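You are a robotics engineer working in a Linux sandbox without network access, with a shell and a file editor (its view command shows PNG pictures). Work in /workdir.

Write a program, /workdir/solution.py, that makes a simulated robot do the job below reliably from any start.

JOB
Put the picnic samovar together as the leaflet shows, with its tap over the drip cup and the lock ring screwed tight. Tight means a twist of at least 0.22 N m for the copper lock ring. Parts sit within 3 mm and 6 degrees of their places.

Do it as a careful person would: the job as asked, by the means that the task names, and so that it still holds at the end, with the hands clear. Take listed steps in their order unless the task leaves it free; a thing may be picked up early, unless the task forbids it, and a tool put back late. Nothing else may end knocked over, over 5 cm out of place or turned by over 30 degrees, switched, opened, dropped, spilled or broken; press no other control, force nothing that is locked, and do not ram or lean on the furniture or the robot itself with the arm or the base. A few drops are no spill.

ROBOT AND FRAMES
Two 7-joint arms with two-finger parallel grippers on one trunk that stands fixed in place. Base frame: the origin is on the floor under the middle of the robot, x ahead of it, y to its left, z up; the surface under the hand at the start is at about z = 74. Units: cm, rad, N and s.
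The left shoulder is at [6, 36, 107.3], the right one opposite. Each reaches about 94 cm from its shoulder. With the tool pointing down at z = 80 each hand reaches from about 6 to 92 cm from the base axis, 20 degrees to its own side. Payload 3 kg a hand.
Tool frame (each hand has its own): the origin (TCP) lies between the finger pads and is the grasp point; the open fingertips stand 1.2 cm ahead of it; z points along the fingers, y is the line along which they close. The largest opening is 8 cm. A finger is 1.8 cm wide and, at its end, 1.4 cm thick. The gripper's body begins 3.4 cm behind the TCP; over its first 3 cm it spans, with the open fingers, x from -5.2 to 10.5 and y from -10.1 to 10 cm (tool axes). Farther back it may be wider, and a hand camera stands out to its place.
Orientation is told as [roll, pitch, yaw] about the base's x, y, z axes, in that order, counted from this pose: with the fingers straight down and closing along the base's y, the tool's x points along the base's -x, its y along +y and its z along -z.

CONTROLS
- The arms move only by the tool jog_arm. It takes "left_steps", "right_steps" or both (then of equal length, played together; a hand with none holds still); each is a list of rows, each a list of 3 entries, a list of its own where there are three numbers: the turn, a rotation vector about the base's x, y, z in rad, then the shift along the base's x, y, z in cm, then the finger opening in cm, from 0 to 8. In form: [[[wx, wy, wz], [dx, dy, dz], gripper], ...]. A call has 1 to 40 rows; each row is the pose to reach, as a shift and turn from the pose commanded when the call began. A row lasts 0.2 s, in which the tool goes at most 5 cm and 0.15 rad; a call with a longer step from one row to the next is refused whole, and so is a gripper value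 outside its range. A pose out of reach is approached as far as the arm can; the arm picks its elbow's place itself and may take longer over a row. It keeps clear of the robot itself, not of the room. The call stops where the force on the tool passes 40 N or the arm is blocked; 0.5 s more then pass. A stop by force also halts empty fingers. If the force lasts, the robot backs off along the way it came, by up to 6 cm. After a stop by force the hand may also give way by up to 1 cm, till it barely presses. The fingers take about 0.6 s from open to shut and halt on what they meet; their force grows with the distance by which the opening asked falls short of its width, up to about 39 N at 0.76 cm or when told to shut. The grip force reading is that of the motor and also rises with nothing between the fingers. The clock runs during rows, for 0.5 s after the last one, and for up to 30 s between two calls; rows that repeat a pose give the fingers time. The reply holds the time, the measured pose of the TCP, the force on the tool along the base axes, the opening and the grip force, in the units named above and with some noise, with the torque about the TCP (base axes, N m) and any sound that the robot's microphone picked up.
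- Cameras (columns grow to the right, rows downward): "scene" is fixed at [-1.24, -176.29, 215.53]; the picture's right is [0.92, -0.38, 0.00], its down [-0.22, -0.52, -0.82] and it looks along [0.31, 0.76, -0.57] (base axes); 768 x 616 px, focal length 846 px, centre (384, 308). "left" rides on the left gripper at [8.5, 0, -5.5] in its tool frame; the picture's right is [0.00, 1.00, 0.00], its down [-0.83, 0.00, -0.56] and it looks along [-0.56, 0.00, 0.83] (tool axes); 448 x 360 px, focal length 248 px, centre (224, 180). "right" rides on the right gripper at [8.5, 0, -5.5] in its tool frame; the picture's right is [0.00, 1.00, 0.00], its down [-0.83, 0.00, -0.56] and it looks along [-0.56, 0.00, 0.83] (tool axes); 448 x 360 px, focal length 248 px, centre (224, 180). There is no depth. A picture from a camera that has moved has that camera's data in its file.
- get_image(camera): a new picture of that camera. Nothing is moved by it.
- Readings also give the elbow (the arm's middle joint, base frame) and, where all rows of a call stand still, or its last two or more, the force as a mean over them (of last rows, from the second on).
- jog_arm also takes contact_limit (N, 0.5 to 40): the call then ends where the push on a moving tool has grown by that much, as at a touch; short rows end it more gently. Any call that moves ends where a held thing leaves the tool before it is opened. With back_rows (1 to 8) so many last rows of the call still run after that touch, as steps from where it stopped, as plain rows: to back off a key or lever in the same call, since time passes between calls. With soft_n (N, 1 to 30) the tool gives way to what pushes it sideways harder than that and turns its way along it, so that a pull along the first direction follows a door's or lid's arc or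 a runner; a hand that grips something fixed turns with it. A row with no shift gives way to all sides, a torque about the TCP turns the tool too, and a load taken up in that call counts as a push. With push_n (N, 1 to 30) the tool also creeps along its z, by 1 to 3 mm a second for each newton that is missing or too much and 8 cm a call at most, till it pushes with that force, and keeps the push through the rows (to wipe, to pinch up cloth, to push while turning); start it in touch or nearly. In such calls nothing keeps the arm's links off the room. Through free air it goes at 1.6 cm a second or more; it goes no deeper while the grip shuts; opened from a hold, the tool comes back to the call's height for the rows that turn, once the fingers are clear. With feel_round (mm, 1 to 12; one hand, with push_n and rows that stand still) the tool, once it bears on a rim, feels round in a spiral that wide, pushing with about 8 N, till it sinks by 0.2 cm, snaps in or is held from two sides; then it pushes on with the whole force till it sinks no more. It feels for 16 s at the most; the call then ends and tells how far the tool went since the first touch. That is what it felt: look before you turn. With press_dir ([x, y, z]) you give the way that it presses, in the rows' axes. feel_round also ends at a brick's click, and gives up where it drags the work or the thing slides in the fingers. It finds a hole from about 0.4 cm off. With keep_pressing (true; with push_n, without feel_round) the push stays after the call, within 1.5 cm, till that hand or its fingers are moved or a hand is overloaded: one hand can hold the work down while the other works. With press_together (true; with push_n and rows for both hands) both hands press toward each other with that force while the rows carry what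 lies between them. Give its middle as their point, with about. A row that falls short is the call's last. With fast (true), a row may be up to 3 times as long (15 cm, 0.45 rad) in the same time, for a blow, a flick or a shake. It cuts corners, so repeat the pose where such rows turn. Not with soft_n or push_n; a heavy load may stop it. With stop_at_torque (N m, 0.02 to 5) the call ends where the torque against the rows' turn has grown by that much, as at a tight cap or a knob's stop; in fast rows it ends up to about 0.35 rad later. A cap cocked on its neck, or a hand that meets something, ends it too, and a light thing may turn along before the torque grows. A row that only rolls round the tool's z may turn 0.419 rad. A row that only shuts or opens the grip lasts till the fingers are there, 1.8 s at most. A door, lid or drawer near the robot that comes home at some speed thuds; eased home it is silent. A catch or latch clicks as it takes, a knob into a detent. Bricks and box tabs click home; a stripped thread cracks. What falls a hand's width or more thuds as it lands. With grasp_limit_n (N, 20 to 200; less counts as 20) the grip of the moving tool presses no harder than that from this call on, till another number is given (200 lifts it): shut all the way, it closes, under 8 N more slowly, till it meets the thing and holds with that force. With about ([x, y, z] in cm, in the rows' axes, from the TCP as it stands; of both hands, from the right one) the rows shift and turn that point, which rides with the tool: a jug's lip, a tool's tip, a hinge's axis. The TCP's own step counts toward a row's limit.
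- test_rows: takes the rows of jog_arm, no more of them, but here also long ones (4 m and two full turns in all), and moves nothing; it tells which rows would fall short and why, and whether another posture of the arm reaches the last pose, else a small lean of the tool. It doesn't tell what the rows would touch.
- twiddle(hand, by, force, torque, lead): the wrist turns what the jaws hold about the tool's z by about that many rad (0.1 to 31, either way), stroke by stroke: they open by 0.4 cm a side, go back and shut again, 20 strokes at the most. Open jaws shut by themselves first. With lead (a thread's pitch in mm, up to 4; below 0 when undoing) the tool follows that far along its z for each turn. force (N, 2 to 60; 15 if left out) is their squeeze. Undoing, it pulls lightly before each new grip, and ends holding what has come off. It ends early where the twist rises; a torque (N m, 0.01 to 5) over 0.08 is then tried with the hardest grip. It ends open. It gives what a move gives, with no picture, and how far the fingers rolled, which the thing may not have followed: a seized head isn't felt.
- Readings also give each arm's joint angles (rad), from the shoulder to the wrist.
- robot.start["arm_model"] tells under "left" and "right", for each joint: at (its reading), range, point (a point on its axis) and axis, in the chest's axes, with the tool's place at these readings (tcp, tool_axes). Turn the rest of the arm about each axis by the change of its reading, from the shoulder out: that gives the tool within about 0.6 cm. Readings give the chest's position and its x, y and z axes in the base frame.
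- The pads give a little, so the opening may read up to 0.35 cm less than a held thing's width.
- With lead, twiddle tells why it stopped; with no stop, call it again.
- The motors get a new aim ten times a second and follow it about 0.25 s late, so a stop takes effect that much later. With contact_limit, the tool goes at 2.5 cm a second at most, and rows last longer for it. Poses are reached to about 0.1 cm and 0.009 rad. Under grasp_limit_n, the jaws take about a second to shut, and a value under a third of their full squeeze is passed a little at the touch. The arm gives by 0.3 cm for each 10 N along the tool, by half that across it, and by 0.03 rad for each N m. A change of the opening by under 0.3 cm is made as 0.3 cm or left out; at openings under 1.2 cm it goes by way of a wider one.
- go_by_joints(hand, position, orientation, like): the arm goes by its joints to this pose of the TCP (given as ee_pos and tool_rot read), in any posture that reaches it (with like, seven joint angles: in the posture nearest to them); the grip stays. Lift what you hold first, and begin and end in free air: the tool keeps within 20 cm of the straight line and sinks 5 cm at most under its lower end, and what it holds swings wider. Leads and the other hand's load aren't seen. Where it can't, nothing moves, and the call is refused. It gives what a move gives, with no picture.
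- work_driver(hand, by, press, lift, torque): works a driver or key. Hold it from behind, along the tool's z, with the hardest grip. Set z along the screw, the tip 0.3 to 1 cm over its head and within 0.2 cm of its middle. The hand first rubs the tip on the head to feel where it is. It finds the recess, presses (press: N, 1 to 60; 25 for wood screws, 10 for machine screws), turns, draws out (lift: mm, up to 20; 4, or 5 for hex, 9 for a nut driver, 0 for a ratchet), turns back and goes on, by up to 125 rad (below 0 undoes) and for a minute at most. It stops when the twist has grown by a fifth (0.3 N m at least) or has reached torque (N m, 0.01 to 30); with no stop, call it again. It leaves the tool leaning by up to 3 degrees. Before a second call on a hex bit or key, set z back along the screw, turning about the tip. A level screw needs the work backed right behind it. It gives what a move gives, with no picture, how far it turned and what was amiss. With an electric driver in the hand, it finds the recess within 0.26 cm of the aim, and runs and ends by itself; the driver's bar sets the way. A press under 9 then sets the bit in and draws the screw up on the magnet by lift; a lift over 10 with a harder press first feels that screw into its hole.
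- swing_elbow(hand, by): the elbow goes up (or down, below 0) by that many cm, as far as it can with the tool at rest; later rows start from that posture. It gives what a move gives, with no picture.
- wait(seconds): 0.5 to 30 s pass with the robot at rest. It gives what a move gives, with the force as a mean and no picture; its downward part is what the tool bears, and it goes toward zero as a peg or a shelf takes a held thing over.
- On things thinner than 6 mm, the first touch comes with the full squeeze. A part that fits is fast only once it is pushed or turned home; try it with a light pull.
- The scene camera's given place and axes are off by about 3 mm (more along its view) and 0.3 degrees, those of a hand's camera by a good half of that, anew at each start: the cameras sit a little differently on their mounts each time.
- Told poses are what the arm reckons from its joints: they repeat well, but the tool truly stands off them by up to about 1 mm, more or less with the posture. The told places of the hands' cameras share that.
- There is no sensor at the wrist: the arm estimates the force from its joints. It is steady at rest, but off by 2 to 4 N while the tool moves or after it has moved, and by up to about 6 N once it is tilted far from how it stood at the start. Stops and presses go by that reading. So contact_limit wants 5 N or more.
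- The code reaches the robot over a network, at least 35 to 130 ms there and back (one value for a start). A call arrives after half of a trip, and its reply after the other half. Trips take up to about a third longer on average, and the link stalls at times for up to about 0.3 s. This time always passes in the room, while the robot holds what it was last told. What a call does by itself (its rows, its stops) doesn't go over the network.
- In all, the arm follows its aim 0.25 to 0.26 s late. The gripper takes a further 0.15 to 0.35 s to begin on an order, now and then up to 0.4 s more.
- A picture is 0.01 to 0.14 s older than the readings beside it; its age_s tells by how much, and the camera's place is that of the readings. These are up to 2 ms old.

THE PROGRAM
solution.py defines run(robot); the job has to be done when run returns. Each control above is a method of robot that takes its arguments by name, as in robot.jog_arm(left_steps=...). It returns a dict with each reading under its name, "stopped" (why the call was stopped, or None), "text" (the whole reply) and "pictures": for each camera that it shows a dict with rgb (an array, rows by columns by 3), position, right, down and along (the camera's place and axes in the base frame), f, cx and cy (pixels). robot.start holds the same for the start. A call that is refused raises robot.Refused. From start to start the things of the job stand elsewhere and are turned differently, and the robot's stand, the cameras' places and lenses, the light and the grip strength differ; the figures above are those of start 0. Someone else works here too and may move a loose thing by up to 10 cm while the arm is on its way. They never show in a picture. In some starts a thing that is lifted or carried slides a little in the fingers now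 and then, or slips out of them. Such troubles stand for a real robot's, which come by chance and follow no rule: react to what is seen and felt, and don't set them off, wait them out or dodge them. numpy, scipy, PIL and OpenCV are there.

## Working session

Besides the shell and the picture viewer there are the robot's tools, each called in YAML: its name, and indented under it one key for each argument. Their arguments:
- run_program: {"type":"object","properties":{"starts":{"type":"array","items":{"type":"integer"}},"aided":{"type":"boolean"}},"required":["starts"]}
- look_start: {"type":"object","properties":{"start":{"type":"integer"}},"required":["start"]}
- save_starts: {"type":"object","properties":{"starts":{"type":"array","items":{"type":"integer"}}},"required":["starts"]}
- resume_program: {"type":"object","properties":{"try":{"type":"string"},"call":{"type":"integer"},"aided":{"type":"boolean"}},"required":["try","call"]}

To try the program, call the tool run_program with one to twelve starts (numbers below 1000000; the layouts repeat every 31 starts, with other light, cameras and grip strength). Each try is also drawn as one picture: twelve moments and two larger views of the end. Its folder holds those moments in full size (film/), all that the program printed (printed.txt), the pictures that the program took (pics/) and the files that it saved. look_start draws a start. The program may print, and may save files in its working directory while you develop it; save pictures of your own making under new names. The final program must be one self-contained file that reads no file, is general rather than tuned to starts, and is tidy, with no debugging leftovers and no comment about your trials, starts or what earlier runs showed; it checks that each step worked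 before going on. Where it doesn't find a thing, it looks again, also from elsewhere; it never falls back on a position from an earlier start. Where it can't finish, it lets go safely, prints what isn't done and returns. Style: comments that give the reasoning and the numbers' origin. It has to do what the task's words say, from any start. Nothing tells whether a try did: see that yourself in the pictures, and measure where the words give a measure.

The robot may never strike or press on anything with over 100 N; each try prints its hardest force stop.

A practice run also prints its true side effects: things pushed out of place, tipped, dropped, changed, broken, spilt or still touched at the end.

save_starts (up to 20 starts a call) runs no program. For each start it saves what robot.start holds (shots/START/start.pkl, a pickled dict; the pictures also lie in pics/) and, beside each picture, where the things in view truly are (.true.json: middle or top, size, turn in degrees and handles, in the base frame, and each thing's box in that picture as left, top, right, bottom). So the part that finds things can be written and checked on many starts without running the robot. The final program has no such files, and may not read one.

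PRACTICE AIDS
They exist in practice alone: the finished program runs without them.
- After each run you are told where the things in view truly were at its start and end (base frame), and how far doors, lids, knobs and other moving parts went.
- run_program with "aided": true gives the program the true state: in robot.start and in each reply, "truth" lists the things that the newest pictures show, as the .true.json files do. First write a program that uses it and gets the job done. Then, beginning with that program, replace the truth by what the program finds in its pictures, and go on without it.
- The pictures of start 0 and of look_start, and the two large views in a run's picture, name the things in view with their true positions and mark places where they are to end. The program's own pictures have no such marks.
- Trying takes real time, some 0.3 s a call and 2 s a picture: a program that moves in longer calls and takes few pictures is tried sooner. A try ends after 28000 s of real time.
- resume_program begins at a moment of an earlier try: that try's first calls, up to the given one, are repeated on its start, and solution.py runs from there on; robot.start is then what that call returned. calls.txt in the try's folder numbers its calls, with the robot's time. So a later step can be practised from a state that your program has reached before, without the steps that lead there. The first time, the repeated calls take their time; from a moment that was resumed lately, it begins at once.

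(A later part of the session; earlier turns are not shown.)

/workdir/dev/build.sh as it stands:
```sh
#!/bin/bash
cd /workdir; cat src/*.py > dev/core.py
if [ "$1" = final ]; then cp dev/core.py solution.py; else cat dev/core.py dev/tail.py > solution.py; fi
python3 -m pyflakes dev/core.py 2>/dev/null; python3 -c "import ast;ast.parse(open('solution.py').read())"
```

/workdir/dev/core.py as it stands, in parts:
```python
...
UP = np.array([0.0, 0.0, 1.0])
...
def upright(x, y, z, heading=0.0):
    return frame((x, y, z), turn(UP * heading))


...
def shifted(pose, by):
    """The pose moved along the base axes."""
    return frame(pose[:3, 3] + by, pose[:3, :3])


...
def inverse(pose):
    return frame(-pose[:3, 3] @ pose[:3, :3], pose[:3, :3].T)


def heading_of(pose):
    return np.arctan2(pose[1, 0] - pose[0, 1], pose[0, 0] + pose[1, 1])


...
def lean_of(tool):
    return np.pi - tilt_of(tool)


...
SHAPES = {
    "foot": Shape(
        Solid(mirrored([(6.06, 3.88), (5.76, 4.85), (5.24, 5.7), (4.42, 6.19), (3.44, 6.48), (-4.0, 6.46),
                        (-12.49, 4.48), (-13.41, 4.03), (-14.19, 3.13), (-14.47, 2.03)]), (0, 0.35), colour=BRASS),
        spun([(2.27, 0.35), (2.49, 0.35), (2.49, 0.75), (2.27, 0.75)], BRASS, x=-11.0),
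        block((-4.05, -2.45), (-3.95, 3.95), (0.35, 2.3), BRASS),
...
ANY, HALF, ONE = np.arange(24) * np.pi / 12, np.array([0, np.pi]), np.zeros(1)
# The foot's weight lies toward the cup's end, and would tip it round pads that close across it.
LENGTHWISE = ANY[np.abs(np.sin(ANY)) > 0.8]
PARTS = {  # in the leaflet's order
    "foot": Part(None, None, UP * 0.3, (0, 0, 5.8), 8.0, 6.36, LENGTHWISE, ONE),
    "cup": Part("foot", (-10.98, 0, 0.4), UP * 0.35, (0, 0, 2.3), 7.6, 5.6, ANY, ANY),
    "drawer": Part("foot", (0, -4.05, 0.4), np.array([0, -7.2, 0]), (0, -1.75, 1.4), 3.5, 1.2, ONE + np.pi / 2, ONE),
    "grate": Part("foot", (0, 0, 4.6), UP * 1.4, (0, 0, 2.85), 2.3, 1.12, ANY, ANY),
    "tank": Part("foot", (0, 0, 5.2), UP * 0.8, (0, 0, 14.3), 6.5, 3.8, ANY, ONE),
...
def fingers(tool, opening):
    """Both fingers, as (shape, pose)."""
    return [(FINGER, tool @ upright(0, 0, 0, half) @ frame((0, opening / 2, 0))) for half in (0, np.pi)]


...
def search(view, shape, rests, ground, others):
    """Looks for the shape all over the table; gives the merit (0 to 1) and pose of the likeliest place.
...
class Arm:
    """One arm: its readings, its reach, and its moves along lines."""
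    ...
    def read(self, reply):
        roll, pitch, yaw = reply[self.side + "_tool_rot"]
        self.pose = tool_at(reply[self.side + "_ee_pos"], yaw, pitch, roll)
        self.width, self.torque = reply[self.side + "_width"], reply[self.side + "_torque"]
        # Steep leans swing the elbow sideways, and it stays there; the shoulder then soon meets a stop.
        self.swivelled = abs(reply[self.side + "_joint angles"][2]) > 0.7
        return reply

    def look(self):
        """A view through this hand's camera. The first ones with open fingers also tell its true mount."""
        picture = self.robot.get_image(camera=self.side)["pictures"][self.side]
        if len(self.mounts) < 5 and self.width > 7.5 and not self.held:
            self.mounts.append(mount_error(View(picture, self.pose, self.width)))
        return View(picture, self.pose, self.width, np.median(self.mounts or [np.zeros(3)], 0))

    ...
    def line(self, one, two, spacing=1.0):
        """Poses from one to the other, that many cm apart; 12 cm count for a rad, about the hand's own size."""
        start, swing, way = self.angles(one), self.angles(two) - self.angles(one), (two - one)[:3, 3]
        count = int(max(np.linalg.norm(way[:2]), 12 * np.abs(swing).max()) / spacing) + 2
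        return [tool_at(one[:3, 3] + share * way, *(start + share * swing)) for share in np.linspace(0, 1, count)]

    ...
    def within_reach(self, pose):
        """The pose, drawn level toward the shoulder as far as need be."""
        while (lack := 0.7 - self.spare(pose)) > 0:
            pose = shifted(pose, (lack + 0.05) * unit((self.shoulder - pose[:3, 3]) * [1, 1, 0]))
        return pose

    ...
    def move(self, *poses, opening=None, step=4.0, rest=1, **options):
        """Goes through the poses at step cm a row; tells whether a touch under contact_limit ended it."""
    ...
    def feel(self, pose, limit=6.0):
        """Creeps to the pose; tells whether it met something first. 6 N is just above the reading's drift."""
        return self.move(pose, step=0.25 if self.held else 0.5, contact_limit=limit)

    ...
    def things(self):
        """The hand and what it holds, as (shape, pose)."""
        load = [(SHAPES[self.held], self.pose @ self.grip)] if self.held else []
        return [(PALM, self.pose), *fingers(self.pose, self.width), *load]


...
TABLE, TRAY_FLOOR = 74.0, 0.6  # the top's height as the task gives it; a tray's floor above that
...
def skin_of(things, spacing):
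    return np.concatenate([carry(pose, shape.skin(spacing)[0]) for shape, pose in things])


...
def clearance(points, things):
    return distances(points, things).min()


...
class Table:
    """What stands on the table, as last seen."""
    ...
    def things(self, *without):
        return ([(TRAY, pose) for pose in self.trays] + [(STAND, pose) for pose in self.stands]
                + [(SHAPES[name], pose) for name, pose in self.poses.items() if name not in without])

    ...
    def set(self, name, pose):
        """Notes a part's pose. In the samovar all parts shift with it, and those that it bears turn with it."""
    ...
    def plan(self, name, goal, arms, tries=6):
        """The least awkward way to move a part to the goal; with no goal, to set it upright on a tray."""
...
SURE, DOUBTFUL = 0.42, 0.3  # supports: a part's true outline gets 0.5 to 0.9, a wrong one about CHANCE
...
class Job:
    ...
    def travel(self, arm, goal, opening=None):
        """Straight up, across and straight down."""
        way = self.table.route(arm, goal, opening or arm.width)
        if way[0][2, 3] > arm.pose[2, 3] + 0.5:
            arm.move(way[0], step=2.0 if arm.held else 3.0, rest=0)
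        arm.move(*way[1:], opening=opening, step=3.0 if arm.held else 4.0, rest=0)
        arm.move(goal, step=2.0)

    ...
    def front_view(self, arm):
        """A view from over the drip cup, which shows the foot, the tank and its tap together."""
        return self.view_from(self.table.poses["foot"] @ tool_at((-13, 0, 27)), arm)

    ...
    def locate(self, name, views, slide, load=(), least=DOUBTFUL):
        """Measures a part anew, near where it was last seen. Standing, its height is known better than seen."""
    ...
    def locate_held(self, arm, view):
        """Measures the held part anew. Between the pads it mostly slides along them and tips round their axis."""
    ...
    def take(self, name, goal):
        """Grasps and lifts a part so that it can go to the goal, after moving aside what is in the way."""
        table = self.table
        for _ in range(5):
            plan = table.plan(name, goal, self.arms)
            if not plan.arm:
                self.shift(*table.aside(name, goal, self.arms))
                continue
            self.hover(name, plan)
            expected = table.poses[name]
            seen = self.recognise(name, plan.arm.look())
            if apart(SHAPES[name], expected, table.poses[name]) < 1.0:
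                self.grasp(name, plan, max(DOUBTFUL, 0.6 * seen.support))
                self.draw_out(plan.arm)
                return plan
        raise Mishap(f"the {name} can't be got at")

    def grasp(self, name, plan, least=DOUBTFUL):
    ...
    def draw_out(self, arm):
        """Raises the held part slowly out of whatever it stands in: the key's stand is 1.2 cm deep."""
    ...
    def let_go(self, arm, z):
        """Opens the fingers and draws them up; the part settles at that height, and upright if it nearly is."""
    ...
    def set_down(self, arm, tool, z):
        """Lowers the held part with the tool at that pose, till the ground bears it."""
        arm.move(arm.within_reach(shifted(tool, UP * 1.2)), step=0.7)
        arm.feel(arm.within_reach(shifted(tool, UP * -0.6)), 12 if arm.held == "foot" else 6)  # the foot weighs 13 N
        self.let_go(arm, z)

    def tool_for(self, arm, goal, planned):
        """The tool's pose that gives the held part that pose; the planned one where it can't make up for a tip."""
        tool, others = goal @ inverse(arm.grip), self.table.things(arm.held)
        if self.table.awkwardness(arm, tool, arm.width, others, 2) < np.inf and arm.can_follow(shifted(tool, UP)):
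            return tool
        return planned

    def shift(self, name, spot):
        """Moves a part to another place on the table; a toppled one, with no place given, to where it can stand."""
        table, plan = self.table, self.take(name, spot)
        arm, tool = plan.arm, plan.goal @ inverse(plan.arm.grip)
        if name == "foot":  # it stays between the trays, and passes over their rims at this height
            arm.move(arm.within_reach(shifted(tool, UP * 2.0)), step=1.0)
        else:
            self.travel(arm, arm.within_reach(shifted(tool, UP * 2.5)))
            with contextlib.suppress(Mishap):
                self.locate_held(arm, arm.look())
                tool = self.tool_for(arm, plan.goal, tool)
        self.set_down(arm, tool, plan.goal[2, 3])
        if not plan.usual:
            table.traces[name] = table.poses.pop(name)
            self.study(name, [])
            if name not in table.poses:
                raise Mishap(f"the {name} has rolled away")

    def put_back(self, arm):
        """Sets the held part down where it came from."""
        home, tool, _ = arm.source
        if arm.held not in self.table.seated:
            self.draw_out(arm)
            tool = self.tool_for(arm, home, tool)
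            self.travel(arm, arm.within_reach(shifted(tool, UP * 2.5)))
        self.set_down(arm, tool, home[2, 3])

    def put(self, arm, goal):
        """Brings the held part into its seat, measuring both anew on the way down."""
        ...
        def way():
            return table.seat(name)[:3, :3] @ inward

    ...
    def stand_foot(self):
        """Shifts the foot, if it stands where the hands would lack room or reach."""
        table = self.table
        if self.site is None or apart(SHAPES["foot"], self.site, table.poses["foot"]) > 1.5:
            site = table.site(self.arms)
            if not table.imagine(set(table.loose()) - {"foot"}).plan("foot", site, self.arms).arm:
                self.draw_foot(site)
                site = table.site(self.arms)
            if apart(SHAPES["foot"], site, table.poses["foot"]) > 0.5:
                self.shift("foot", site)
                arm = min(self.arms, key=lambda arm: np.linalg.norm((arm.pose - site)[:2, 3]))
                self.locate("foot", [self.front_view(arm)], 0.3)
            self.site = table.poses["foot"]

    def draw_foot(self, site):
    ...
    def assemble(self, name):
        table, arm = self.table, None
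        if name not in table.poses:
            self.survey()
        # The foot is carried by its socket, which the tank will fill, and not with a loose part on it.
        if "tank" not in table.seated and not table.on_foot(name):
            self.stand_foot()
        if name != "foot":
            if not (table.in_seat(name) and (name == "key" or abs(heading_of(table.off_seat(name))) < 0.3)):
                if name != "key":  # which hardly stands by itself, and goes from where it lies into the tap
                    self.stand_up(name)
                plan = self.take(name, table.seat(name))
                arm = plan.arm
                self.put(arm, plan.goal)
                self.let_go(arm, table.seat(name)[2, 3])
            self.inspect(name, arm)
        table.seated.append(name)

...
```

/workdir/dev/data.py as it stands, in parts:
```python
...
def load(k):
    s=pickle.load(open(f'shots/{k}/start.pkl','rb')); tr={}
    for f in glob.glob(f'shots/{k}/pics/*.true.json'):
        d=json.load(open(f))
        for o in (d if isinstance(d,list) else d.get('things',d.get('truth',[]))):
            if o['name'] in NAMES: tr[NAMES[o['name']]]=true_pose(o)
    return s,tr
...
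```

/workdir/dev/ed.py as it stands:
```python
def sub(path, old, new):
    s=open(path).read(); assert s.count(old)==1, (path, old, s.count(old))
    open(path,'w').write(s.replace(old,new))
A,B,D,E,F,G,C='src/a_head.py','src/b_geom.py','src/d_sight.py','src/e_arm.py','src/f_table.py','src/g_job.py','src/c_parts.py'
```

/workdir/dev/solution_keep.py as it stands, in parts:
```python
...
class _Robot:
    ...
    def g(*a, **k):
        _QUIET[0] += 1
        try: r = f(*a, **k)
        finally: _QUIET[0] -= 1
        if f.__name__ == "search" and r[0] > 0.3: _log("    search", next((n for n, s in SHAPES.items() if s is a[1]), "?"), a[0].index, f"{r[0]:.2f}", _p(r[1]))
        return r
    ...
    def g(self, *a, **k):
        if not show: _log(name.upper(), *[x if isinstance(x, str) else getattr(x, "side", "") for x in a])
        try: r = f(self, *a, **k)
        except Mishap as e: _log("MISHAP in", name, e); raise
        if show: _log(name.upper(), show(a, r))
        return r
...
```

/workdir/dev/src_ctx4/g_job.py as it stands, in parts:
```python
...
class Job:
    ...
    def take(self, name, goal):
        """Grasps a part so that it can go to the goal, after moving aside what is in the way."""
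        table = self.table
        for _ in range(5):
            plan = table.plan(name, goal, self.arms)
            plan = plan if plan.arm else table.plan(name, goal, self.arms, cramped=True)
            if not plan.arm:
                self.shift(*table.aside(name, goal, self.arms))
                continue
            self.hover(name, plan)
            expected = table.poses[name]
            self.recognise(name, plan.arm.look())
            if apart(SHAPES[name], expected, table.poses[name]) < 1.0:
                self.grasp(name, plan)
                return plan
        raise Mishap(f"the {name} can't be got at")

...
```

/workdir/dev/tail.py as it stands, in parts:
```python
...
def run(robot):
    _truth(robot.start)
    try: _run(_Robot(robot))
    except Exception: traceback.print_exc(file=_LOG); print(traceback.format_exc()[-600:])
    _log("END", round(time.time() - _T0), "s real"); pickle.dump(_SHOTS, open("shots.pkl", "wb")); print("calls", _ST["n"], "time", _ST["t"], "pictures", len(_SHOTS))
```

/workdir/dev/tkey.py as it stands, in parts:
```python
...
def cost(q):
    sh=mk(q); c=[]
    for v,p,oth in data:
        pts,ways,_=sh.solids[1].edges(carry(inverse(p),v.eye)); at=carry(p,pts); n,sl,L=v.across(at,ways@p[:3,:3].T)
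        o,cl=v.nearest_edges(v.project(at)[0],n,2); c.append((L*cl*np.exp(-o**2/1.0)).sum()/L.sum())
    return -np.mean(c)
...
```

```bash
cd /workdir && python3 - <<'EOF'
import glob,re
rows=[]
for f in sorted(glob.glob('runs/0[3-8]*/log.txt')):
    L=open(f).read().split('\n')
    other=sum('slipped' in l and 'foot' not in l for l in L if 'MISHAP' in l)
    for i,l in enumerate(L):
        if 'GRASP foot' in l:
            seg=L[i:i+30]; g=[re.search(r' w 6\.[34]\d* ([\d.]+)',x) for x in seg]; g=[float(m.group(1)) for m in g if m]
            if g: rows.append((g[0], any('foot slipped' in x for x in seg), other>0, f[5:17]))
rows.sort()
print(len(rows)); print(' '.join(f"{g:.0f}{'S' if s else ''}{'o' if o else ''}" for g,s,o,_ in rows)); print([r for r in rows if r[1]])
EOF
```

```text
99
20So 21o 21 21o 22 22o 23 24S 24 24 24 24S 24S 24S 24S 24S 24 24S 25 25S 26 26 26o 27 27o 27o 27 27o 27o 27o 27o 27 28 28 28 29o 29o 30o 30o 30 31 31o 31o 32o 32o 32o 32 33 33 33 33 34 34o 34 34 34o 35o 35o 35 36 36 36o 36o 36o 36o 36 36o 36So 37o 37o 38 38 38 38 38o 39 39S 40o 40o 40o 40o 40o 40 40o 40So 41So 41 41o 42o 42 42 43o 43 44 44o 44 44o 45o 45o
[(19.8, True, True, '052_start102'), (23.5, True, False, '052_start103'), (23.8, True, False, '081_start85/'), (23.9, True, False, '081_start85/'), (23.9, True, False, '081_start88/'), (24.1, True, False, '052_start103'), (24.1, True, False, '081_start85/'), (24.3, True, False, '081_start88/'), (24.9, True, False, '059_start112'), (36.2, True, True, '062_start57/'), (39.3, True, False, '050_start79/'), (40.4, True, True, '030_start10/'), (40.8, True, True, '030_start14/')]
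```

```bash
cd /workdir && python3 - <<'EOF'
import sys; sys.path.append('/workdir/dev')
from ed import *
sub(G, '''        """Grasps and lifts a part so that it can go to the goal, after moving aside what is in the way."""''',
 '''        """Grasps a part so that it can go to the goal, after moving aside what is in the way."""''')
sub(G, '''                self.grasp(name, plan, max(DOUBTFUL, 0.6 * seen.support))
                self.draw_out(plan.arm)
''', '''                self.grasp(name, plan, max(DOUBTFUL, 0.6 * seen.support))
''')
sub(G, '''        if name == "foot":  # it stays between the trays, and passes over their rims at this height
            arm.move(arm.within_reach(shifted(tool, UP * 2.0)), step=1.0)
        else:
            self.travel(arm, arm.within_reach(shifted(tool, UP * 2.5)))
            with contextlib.suppress(Mishap):
                self.locate_held(arm, arm.look())
                tool = self.tool_for(arm, plan.goal, tool)
''', '''        self.draw_out(arm)
        self.travel(arm, arm.within_reach(shifted(tool, UP * 2.5)))
        with contextlib.suppress(Mishap):
            self.locate_held(arm, arm.look())
            tool = self.tool_for(arm, plan.goal, tool)
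''')
sub(G, '''                self.shift("foot", site)
                arm = min(self.arms, key=lambda arm: np.linalg.norm((arm.pose - site)[:2, 3]))
                self.locate("foot", [self.front_view(arm)], 0.3)
            self.site = table.poses["foot"]
''', '''                self.carry_foot(site)
            self.site = table.poses["foot"]

    def carry_foot(self, site):
        """The foot's 13 N are as much as a weak grip holds. So, unless it has to pass over a tray's rim, the hand
        rises by little more than the arm gives, and the table catches the foot if it slides in the fingers."""
        table, arm = self.table, self.take("foot", site).arm
        tool = site @ inverse(arm.grip)
        swept = skin_of([(SHAPES["foot"], pose @ arm.grip) for pose in arm.line(arm.pose, tool)], 0.7)
        rise = 0.6 if clearance(swept, table.things("foot", *table.seated)) > 0.3 else 2.0
        arm.move(*(arm.within_reach(shifted(pose, UP * rise)) for pose in (arm.pose, tool)), step=0.6)
        arm.feel(arm.within_reach(shifted(tool, UP * -0.3)), 12)
        self.let_go(arm, TABLE)
        self.locate("foot", [self.front_view(arm)], 0.3)
''')
sub(G, '''                arm = plan.arm
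                self.put(arm, plan.goal)
''', '''                arm = plan.arm
                self.draw_out(arm)
                self.put(arm, plan.goal)
''')
EOF
grep -n "self.take(" src/g_job.py; sh dev/build.sh; awk 'length>121' dev/core.py
cat >> solution.py <<'EOF'
_SPY[:] = ["foot"]
_steps = Job.open_steps
Job.open_steps = lambda self: iter(()) if "foot" in self.table.seated else _steps(self)
Job.review = lambda self: None
EOF
```

```text
316:        table, plan = self.table, self.take(name, spot)
472:        table, arm = self.table, self.take("foot", site).arm
524:                plan = self.take(name, table.seat(name))
```

run_program:
  starts: [85,88,102,103,112]
  aided: true

```text
start 85: the program ran to its end; ended at 76 s after 29 calls; force stops 0; side effects: none; picture: runs/084_start85/film.png
truly, at the start (base frame, cm): samovar foot middle [78.8, -7.0, 77.0], turned -69.0 degrees; ash drawer middle [63.7, -39.7, 75.6], turned -84.0 degrees; samovar tank middle [78.0, 25.2, 82.5], turned -93.0 degrees; iron grate middle [73.3, 12.9, 76.0], turned -93.0 degrees; samovar ring lid middle [83.2, -48.1, 75.9], turned -84.0 degrees; tap key middle [64.3, 13.3, 77.2], turned -93.0 degrees; brass drip cup middle [64.1, 20.3, 75.9], turned -93.0 degrees; samovar crown middle [73.5, -51.2, 76.1], turned -84.0 degrees; blue china cover middle [65.0, -51.7, 76.1], turned -84.0 degrees; blue china pot middle [76.4, -36.6, 77.5], turned -84.0 degrees; copper lock ring middle [64.2, 28.8, 75.2], turned -93.0 degrees; samovar tank tray middle [74.7, 21.3, 74.9], turned -93.0 degrees
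truly, at the end (base frame, cm): samovar foot middle [71.1, -3.0, 77.0], turned -67.0 degrees; ash drawer middle [63.7, -39.7, 75.6], turned -84.0 degrees; samovar tank middle [78.0, 25.2, 82.5], turned -93.0 degrees; iron grate middle [73.3, 12.9, 76.0], turned -93.0 degrees; tap key middle [64.3, 13.3, 77.2], turned -93.0 degrees; brass drip cup middle [64.1, 20.3, 75.9], turned -93.0 degrees; blue china pot middle [76.4, -36.6, 77.5], turned -84.0 degrees; copper lock ring middle [64.2, 28.8, 75.2], turned -93.0 degrees; samovar tank tray middle [74.7, 21.3, 74.9], turned -93.0 degrees; samovar leaflet middle [103.6, -4.6, 87.3], turned -89.0 degrees
calls 29 time 75.7 pictures 7

start 88: the program ran to its end; ended at 71 s after 27 calls; force stops 0; side effects: none; picture: runs/084_start88/film.png
truly, at the start (base frame, cm): samovar foot middle [74.3, -0.6, 77.0], turned -75.0 degrees; ash drawer middle [64.0, -22.0, 75.6], turned -91.0 degrees; samovar tank middle [76.2, 37.4, 82.5], turned -87.0 degrees; iron grate middle [72.8, 24.7, 76.0], turned -87.0 degrees; samovar ring lid middle [82.3, -32.9, 75.9], turned -91.0 degrees; tap key middle [63.8, 24.2, 77.2], turned -87.0 degrees; brass drip cup middle [62.9, 31.1, 75.9], turned -87.0 degrees; samovar crown middle [72.3, -34.7, 76.1], turned -91.0 degrees; blue china cover middle [63.8, -34.1, 76.1], turned -91.0 degrees; blue china pot middle [77.0, -20.6, 77.5], turned -91.0 degrees; copper lock ring middle [62.1, 39.6, 75.2], turned -87.0 degrees; samovar tank tray middle [73.3, 33.2, 74.9], turned -87.0 degrees; china teapot tray middle [73.9, -26.7, 74.7], turned -91.0 degrees
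truly, at the end (base frame, cm): samovar foot middle [68.8, 3.0, 77.0], turned -78.0 degrees; ash drawer middle [64.0, -22.0, 75.6], turned -91.0 degrees; samovar tank middle [76.2, 37.4, 82.5], turned -87.0 degrees; iron grate middle [72.8, 24.7, 76.0], turned -87.0 degrees; samovar ring lid middle [82.3, -32.9, 75.9], turned -91.0 degrees; tap key middle [63.8, 24.2, 77.2], turned -87.0 degrees; brass drip cup middle [62.9, 31.1, 75.9], turned -87.0 degrees; samovar crown middle [72.3, -34.7, 76.1], turned -91.0 degrees; blue china cover middle [63.8, -34.1, 76.1], turned -91.0 degrees; blue china pot middle [77.0, -20.6, 77.5], turned -91.0 degrees; copper lock ring middle [62.1, 39.6, 75.2], turned -87.0 degrees; samovar tank tray middle [73.3, 33.2, 74.9], turned -87.0 degrees; china teapot tray middle [73.9, -26.7, 74.7], turned -91.0 degrees
calls 27 time 70.5 pictures 7

start 102: the program ran to its end; ended at 70 s after 29 calls; force stops 0; side effects: none; picture: runs/084_start102/film.png
truly, at the start (base frame, cm): samovar foot middle [74.4, 1.4, 77.0], turned -106.0 degrees; ash drawer middle [63.9, -30.5, 75.6], turned -95.0 degrees; samovar tank middle [76.9, 32.2, 82.5], turned -84.0 degrees; iron grate middle [74.1, 19.3, 76.0], turned -84.0 degrees; samovar ring lid middle [81.3, -42.7, 75.9], turned -95.0 degrees; tap key middle [65.1, 18.4, 77.2], turned -84.0 degrees; brass drip cup middle [63.9, 25.4, 75.9], turned -84.0 degrees; samovar crown middle [71.2, -43.8, 76.1], turned -95.0 degrees; blue china cover middle [62.8, -42.5, 76.1], turned -95.0 degrees; blue china pot middle [77.0, -30.1, 77.5], turned -95.0 degrees; copper lock ring middle [62.8, 33.8, 75.2], turned -84.0 degrees; china teapot tray middle [73.4, -36.0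, 74.7], turned -95.0 degrees; samovar tank tray middle [74.2, 27.9, 74.9], turned -84.0 degrees
truly, at the end (base frame, cm): samovar foot middle [71.7, 1.6, 77.0], turned -107.0 degrees; ash drawer middle [63.9, -30.5, 75.6], turned -95.0 degrees; samovar tank middle [76.9, 32.2, 82.5], turned -84.0 degrees; iron grate middle [74.1, 19.3, 76.0], turned -84.0 degrees; samovar ring lid middle [81.3, -42.7, 75.9], turned -95.0 degrees; tap key middle [65.1, 18.4, 77.2], turned -84.0 degrees; brass drip cup middle [63.9, 25.4, 75.9], turned -84.0 degrees; blue china pot middle [77.0, -30.1, 77.5], turned -95.0 degrees; copper lock ring middle [62.8, 33.8, 75.2], turned -84.0 degrees; samovar tank tray middle [74.2, 27.9, 74.9], turned -84.0 degrees
calls 29 time 70.2 pictures 7

start 103: the program ran to its end; ended at 72 s after 27 calls; force stops 0; side effects: none; picture: runs/084_start103/film.png
truly, at the start (base frame, cm): samovar foot middle [76.3, 1.7, 77.0], turned -60.0 degrees; ash drawer middle [69.1, -24.3, 75.6], turned -83.0 degrees; samovar tank middle [83.0, 36.0, 82.5], turned -97.0 degrees; iron grate middle [77.3, 24.1, 76.0], turned -97.0 degrees; samovar ring lid middle [88.7, -32.6, 75.9], turned -83.0 degrees; tap key middle [68.4, 25.3, 77.2], turned -97.0 degrees; brass drip cup middle [68.8, 32.3, 75.9], turned -97.0 degrees; samovar crown middle [79.0, -35.8, 76.1], turned -83.0 degrees; blue china cover middle [70.5, -36.3, 76.1], turned -83.0 degrees; blue china pot middle [81.8, -21.1, 77.5], turned -83.0 degrees; copper lock ring middle [69.6, 40.8, 75.2], turned -97.0 degrees; samovar tank tray middle [79.4, 32.4, 74.9], turned -97.0 degrees; china teapot tray middle [79.6, -27.7, 74.7], turned -83.0 degrees
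truly, at the end (base frame, cm): samovar foot middle [71.4, 1.9, 77.0], turned -85.0 degrees; ash drawer middle [69.1, -24.3, 75.6], turned -83.0 degrees; samovar tank middle [83.0, 36.0, 82.5], turned -97.0 degrees; iron grate middle [77.3, 24.1, 76.0], turned -97.0 degrees; samovar ring lid middle [88.7, -32.6, 75.9], turned -83.0 degrees; tap key middle [68.4, 25.3, 77.2], turned -97.0 degrees; brass drip cup middle [68.8, 32.3, 75.9], turned -97.0 degrees; samovar crown middle [79.0, -35.8, 76.1], turned -83.0 degrees; blue china cover middle [70.5, -36.3, 76.1], turned -83.0 degrees; blue china pot middle [81.8, -21.1, 77.5], turned -83.0 degrees; copper lock ring middle [69.6, 40.8, 75.2], turned -97.0 degrees; china teapot tray middle [79.6, -27.7, 74.7], turned -83.0 degrees; samovar tank tray middle [79.4, 32.4, 74.9], turned -97.0 degrees
calls 27 time 71.6 pictures 7

start 112: the program ran to its end; ended at 73 s after 29 calls; force stops 0; side effects: none; picture: runs/084_start112/film.png
truly, at the start (base frame, cm): samovar foot middle [76.6, -5.1, 77.0], turned -95.0 degrees; ash drawer middle [65.9, -29.1, 75.6], turned -88.0 degrees; samovar tank middle [77.3, 29.0, 82.5], turned -84.0 degrees; iron grate middle [74.5, 16.1, 76.0], turned -84.0 degrees; samovar ring lid middle [84.7, -39.1, 75.9], turned -88.0 degrees; tap key middle [65.6, 15.2, 77.2], turned -84.0 degrees; brass drip cup middle [64.3, 22.1, 75.9], turned -84.0 degrees; samovar crown middle [74.8, -41.4, 76.1], turned -88.0 degrees; blue china cover middle [66.2, -41.1, 76.1], turned -88.0 degrees; blue china pot middle [78.8, -27.1, 77.5], turned -88.0 degrees; copper lock ring middle [63.1, 30.5, 75.2], turned -84.0 degrees; china teapot tray middle [76.0, -33.4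, 74.7], turned -88.0 degrees; samovar tank tray middle [74.6, 24.7, 74.9], turned -84.0 degrees
truly, at the end (base frame, cm): samovar foot middle [72.2, -0.6, 77.0], turned -93.0 degrees; ash drawer middle [65.9, -29.1, 75.6], turned -88.0 degrees; samovar tank middle [77.3, 29.0, 82.5], turned -84.0 degrees; iron grate middle [74.5, 16.1, 76.0], turned -84.0 degrees; samovar ring lid middle [84.7, -39.1, 75.9], turned -88.0 degrees; tap key middle [65.6, 15.2, 77.2], turned -84.0 degrees; brass drip cup middle [64.3, 22.1, 75.9], turned -84.0 degrees; samovar crown middle [74.8, -41.4, 76.1], turned -88.0 degrees; blue china cover middle [66.2, -41.1, 76.1], turned -88.0 degrees; blue china pot middle [78.8, -27.1, 77.5], turned -88.0 degrees; copper lock ring middle [63.1, 30.5, 75.2], turned -84.0 degrees; samovar tank tray middle [74.6, 24.7, 74.9], turned -84.0 degrees
calls 29 time 72.6 pictures 7
```

```bash
cd /workdir && sh dev/build.sh final; for s in 85 88 102 103 112; do echo == $s; grep "PLAN foot" runs/084_start$s/log.txt | grep -o "goal.*"; awk '/watch/{t=1;next} t{print}' runs/084_start$s/log.txt | grep -E "w 6\.|w [0-5]\.|fit foot" | sed 's/stopped in.*one//' | cut -c1-200; done
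```

```text
== 85
goal [75.08 -1.04 74.  ] h7.6 t0.0
[ 21    62]   jog_ r 3  [82.48, -5.59, 80.11] [-0.007, -0.3, 1.424] F [2.6, -1.9, 0.0] w 6.37 23.7   foot=21[82.6 -5.5 74. ]t0
[ 22    66]   jog_ r 17  [75.01, -1.22, 80.5] [-0.003, -0.302, 1.178] F [3.2, -4.0, -8.0] w 6.18 19.6   foot=23[74.95 -1.37 74.  ]t0
[ 23    67]   jog_ r 4 {'contact_limit': 12} [75.01, -1.21, 80.48] [-0.009, -0.305, 1.18] F [0.2, -3.3, 3.3] w 6.18 19.6   foot=23[74.95 -1.37 74.  ]t0
[ 29    76]     fit foot [6] s0.3 sup 0.34 sh 1.00 n969 [74.94 -1.45 73.92] h9.4 t0.0 d[-0.17 -0.46 -0.08] ERR [-0.   -0.09 -0.08] h-13.6 tt0
== 88
goal [72.47  4.92 74.  ] h-5.7 t0.0
[ 19    55]   jog_ l 3  [78.41, 0.44, 79.91] [0.002, -0.102, -0.784] F [0.1, 2.1, 1.1] w 6.38 24.1   foot=15[78.34  0.48 74.  ]t0
[ 20    60]   jog_ l 23  [72.45, 4.9, 80.32] [0.007, -0.098, -1.143] F [0.7, -1.3, -8.4] w 6.18 24.1   foot=12[72.89  3.87 74.  ]t0
[ 21    62]   jog_ l 4 {'contact_limit': 12} [72.45, 4.9, 80.31] [0.002, -0.106, -1.145] F [-2.7, -0.1, 4.0] w 6.18 24.1   foot=12[72.89  3.87 74.  ]t0
[ 27    70]     fit foot [6] s0.3 sup 0.34 sh 1.00 n961 [73.    3.88 74.01] h-5.6 t0.0 d[ 0.52 -0.96  0.01] ERR [0.11 0.01 0.01] h-17.6 tt0
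== 102
goal [75.52  0.24 74.  ] h-16.2 t0.0
[ 21    59]   jog_ r 3  [78.57, 0.37, 79.99] [0.002, -0.197, 0.761] F [0.0, -1.3, -0.4] w 6.38 20.2   foot=-16[78.42  0.25 74.  ]t0
[ 22    61]   jog_ r 7  [75.49, 0.2, 80.47] [0.002, -0.201, 0.766] F [0.3, -0.6, -10.9] w 6.38 20.0   foot=-18[75.58  0.21 74.  ]t0
[ 23    62]   jog_ r 5 {'contact_limit': 12} [75.63, 0.34, 80.41] [0.002, -0.199, 0.768] F [1.0, -0.6, -9.4] w 6.38 19.9 stopped in row 5 (right hand): the force on the tool changed by as much as was 
[ 29    70]     fit foot [6] s0.3 sup 0.79 sh 1.00 n961 [75.75  0.36 73.91] h-17.4 t0.0 d[ 0.18  0.09 -0.09] ERR [ 0.05 -0.01 -0.09] h-0.4 tt0
== 103
goal [75.6   2.26 74.  ] h2.3 t0.0
[ 19    55]   jog_ l 3  [80.12, 3.79, 79.86] [0.001, -0.101, -0.52] F [0.9, 1.0, 0.3] w 6.38 24.1   foot=30[79.92  3.79 74.  ]t0
[ 20    62]   jog_ l 30  [75.69, 2.31, 80.15] [0.004, -0.096, -1.004] F [1.9, -0.1, -9.6] w 6.38 23.8   foot=5[75.56  2.26 74.  ]t0
[ 21    63]   jog_ l 4 {'contact_limit': 12} [75.69, 2.3, 80.16] [0.004, -0.107, -1.005] F [-3.3, 4.3, 0.1] w 6.38 24.2   foot=5[75.56  2.26 74.  ]t0
[ 27    72]     fit foot [6] s0.3 sup 0.79 sh 1.00 n965 [75.74  2.26 73.9 ] h4.8 t0.0 d[ 0.03 -0.05 -0.1 ] ERR [ 0.17 -0.   -0.1 ] h-0.2 tt0
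== 112
goal [76.43 -0.95 74.  ] h-11.3 t0.0
[ 21    60]   jog_ r 3  [80.85, -5.42, 79.94] [0.0, -0.201, 0.955] F [-2.1, -0.5, -0.3] w 6.38 25.5   foot=-5[80.76 -5.46 74.  ]t0
[ 22    63]   jog_ r 13  [76.39, -0.91, 80.33] [0.002, -0.199, 0.841] F [-1.9, 0.3, -7.1] w 6.3 22.7   foot=-3[76.37 -0.82 74.  ]t0
[ 23    64]   jog_ r 4 {'contact_limit': 12} [76.4, -0.91, 80.33] [0.002, -0.203, 0.841] F [-7.4, -0.2, 4.2] w 6.3 23.0   foot=-3[76.37 -0.82 74.  ]t0
[ 29    73]     fit foot [6] s0.3 sup 0.62 sh 1.00 n962 [76.38 -0.92 73.96] h-5.0 t0.0 d[-0.05 -0.06 -0.04] ERR [ 0.   -0.1  -0.04] h-2.0 tt0
```

```bash
cd /workdir && cat > /tmp/fp.py <<'EOF'
import sys; sys.path.append('/workdir/dev')
import pickle, glob, re, numpy as np, types
import core; from core import *
st=pickle.load(open(sorted(glob.glob('/workdir/shots/*/start.pkl'))[0],'rb'))
R=types.SimpleNamespace(start=st); arms=[Arm(R,s,{}) for s in ('left','right')]
seen=set(); old=PARTS['foot']
for f in sorted(glob.glob('runs/0[3-8]*/log.txt'))[::-1]:
    s=int(re.search(r'start(\d+)',f).group(1)); L=open(f).read()
    for m in list(re.finditer(r'\[ *(\d+) +\d+\] PLAN foot cost.*goal \[ *(\S+) +(\S+) +\S+ *\] h(\S+)',L))[:2]:
        try: S=pickle.load(open(f.replace('log.txt','shots.pkl'),'rb'))
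        except Exception: continue
        x=[x for x in S if x['call']>int(m.group(1))][0]
        key=(s%31,round(x['poses']['foot'][0,3]/2),round(x['poses']['foot'][1,3]/2))
        if key in seen: continue
        seen.add(key)
        T=Table(); T.poses=x['poses']; T.trays=x['trays']; T.stands=x['stands']; T.seated=x['seated']
        goal=upright(float(m.group(2)),float(m.group(3)),74,np.radians(float(m.group(4))))
        out=[]
        for cl in (old.closing, np.radians([75,105,255,285]), np.radians([45,135,225,315])):
            PARTS['foot']=old._replace(closing=cl); p=T.plan('foot',goal,arms); out.append(f"{p.cost:.1f}" + (f"/{lean_of(p.goal@p.grasp):.2f}" if p.arm else ''))
        print(s%31, np.round(T.poses['foot'][:2,3]), round(np.degrees(heading_of(T.poses['foot']))), *out, end=' | ', flush=True)
EOF
timeout 500 python3 /tmp/fp.py
```

```text
26 [78.  0.] 15 1.6/0.10 1.9/0.20 1.3/0.10 | 23 [83. -6.] 21 4.9/0.30 8.4/0.60 3.2/0.30 | 19 [81. -5.] -4 1.7/0.20 2.2/0.20 1.4/0.20 | 10 [80.  4.] 30 1.4/0.10 1.7/0.20 1.4/0.10 | 9 [79.  0.] -16 1.5/0.20 1.7/0.20 1.4/0.20 | 27 [ 77. -11.] 18 0.7/0.00 1.1/0.00 0.4/0.00 | 26 [76.  2.] 22 0.5/0.00 0.7/0.00 0.3/0.00 | 25 [85.  3.] 11 5.7/0.45 8.7/0.60 5.0/0.45 | 25 [77.  1.] 12 0.9/0.10 1.3/0.10 0.7/0.10 | 24 [79. -3.] 6 1.4/0.10 2.0/0.10 1.0/0.10 | 23 [78. -3.] 28 1.5/0.20 1.7/0.20 1.1/0.10 | 20 [82. -1.] -31 2.5/0.30 2.7/0.30 2.5/0.30 | 22 [83. -4.] -16 2.7/0.30 3.3/0.30 2.5/0.30 | 21 [85. -2.] -6 9.3/0.60 inf 5.8/0.45 | 17 [73. -7.] -2 0.3/0.00 0.6/0.00 0.2/0.00 | 8 [73.  5.] 13 0.3/0.00 0.6/0.00 0.2/0.00 | 28 [ 83. -10.] -2 2.0/0.20 3.0/0.20 1.6/0.20 | 22 [83. -4.] -16 2.9/0.30 3.6/0.30 2.6/0.30 | 7 [85.  9.] 4 4.0/0.30 6.0/0.45 3.1/0.30 | 6 [ 81. -11.] 16 1.6/0.10 2.4/0.10 1.1/0.10 | 4 [74. -4.] -1 0.3/0.00 0.6/0.00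 0.2/0.00 | 3 [84.  1.] -18 5.6/0.45 8.4/0.60 5.2/0.45 | 2 [77.  0.] -1 0.8/0.10 1.2/0.10 0.7/0.10 | 1 [85. -7.] -19 3.0/0.30 3.9/0.30 2.7/0.30 | 0 [76. -0.] -3 0.8/0.10 1.1/0.10 0.7/0.10 | 18 [79. -6.] 15 1.3/0.10 2.0/0.10 0.9/0.10 | 16 [85. -4.] -13 4.4/0.30 13.1/0.45 3.8/0.30 | 6 [ 82. -11.] 16 1.8/0.10 2.6/0.10 1.2/0.10 | 15 [ 83. -10.] 14 3.0/0.20 4.9/0.30 2.0/0.20 | 14 [ 79. -10.] -12 0.3/0.00 0.6/0.00 0.2/0.00 | 13 [ 79. -13.] -14 0.3/0.00 0.5/0.00 0.1/0.00 | 12 [84. -8.] -13 2.6/0.30 3.3/0.30 2.2/0.20 | 11 [73. -7.] -26 0.2/0.00 0.3/0.00 0.1/0.00 | 10 [76.  2.] 16 0.4/0.00 0.6/0.00 0.2/0.00 | 6 [ 81. -10.] 16 1.4/0.10 2.0/0.00 1.0/0.10 | 
```

```bash
cd /workdir && python3 - <<'EOF'
import sys; sys.path.append('/workdir/dev')
from ed import *
sub(G, '''        """The foot's 13 N are as much as a weak grip holds. So, unless it has to pass over a tray's rim, the hand
        rises by little more than the arm gives, and the table catches the foot if it slides in the fingers."""
        table, arm = self.table, self.take("foot", site).arm
        tool = site @ inverse(arm.grip)
        swept = skin_of([(SHAPES["foot"], pose @ arm.grip) for pose in arm.line(arm.pose, tool)], 0.7)
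        rise = 0.6 if clearance(swept, table.things("foot", *table.seated)) > 0.3 else 2.0
        arm.move(*(arm.within_reach(shifted(pose, UP * rise)) for pose in (arm.pose, tool)), step=0.6)
        arm.feel(arm.within_reach(shifted(tool, UP * -0.3)), 12)
        self.let_go(arm, TABLE)
        self.locate("foot", [self.front_view(arm)], 0.3)
''', '''        """The heavy foot stays between the trays, and is raised just enough to pass over their rims."""
        arm = self.take("foot", site).arm
        tool = site @ inverse(arm.grip)
        self.draw_out(arm)
        arm.move(arm.within_reach(shifted(tool, UP * 2.0)), step=1.0)
        self.set_down(arm, tool, TABLE)
        self.locate("foot", [self.front_view(arm)], 0.3, least=SURE)
''')
sub(C, '''# The foot's weight lies toward the cup's end, and would tip it round pads that close across it.
LENGTHWISE = ANY[np.abs(np.sin(ANY)) > 0.8]
''', '''# The foot's weight lies toward the cup's end, and would tip it round pads that close across it. Its socket
# has twelve sides; these yaws lay the pads flat on the ones nearest to its length.
LENGTHWISE = np.radians([75, 105, 255, 285])
''')
sub(C, "8.0, 6.36, LENGTHWISE", "8.0, 6.2, LENGTHWISE")
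EOF
sh dev/build.sh; awk 'length>121' dev/core.py
cat >> solution.py <<'EOF'
_SPY[:] = ["foot"]
_steps = Job.open_steps
Job.open_steps = lambda self: iter(()) if "foot" in self.table.seated else _steps(self)
Job.review = lambda self: None
EOF
```

```text
(no output)
```

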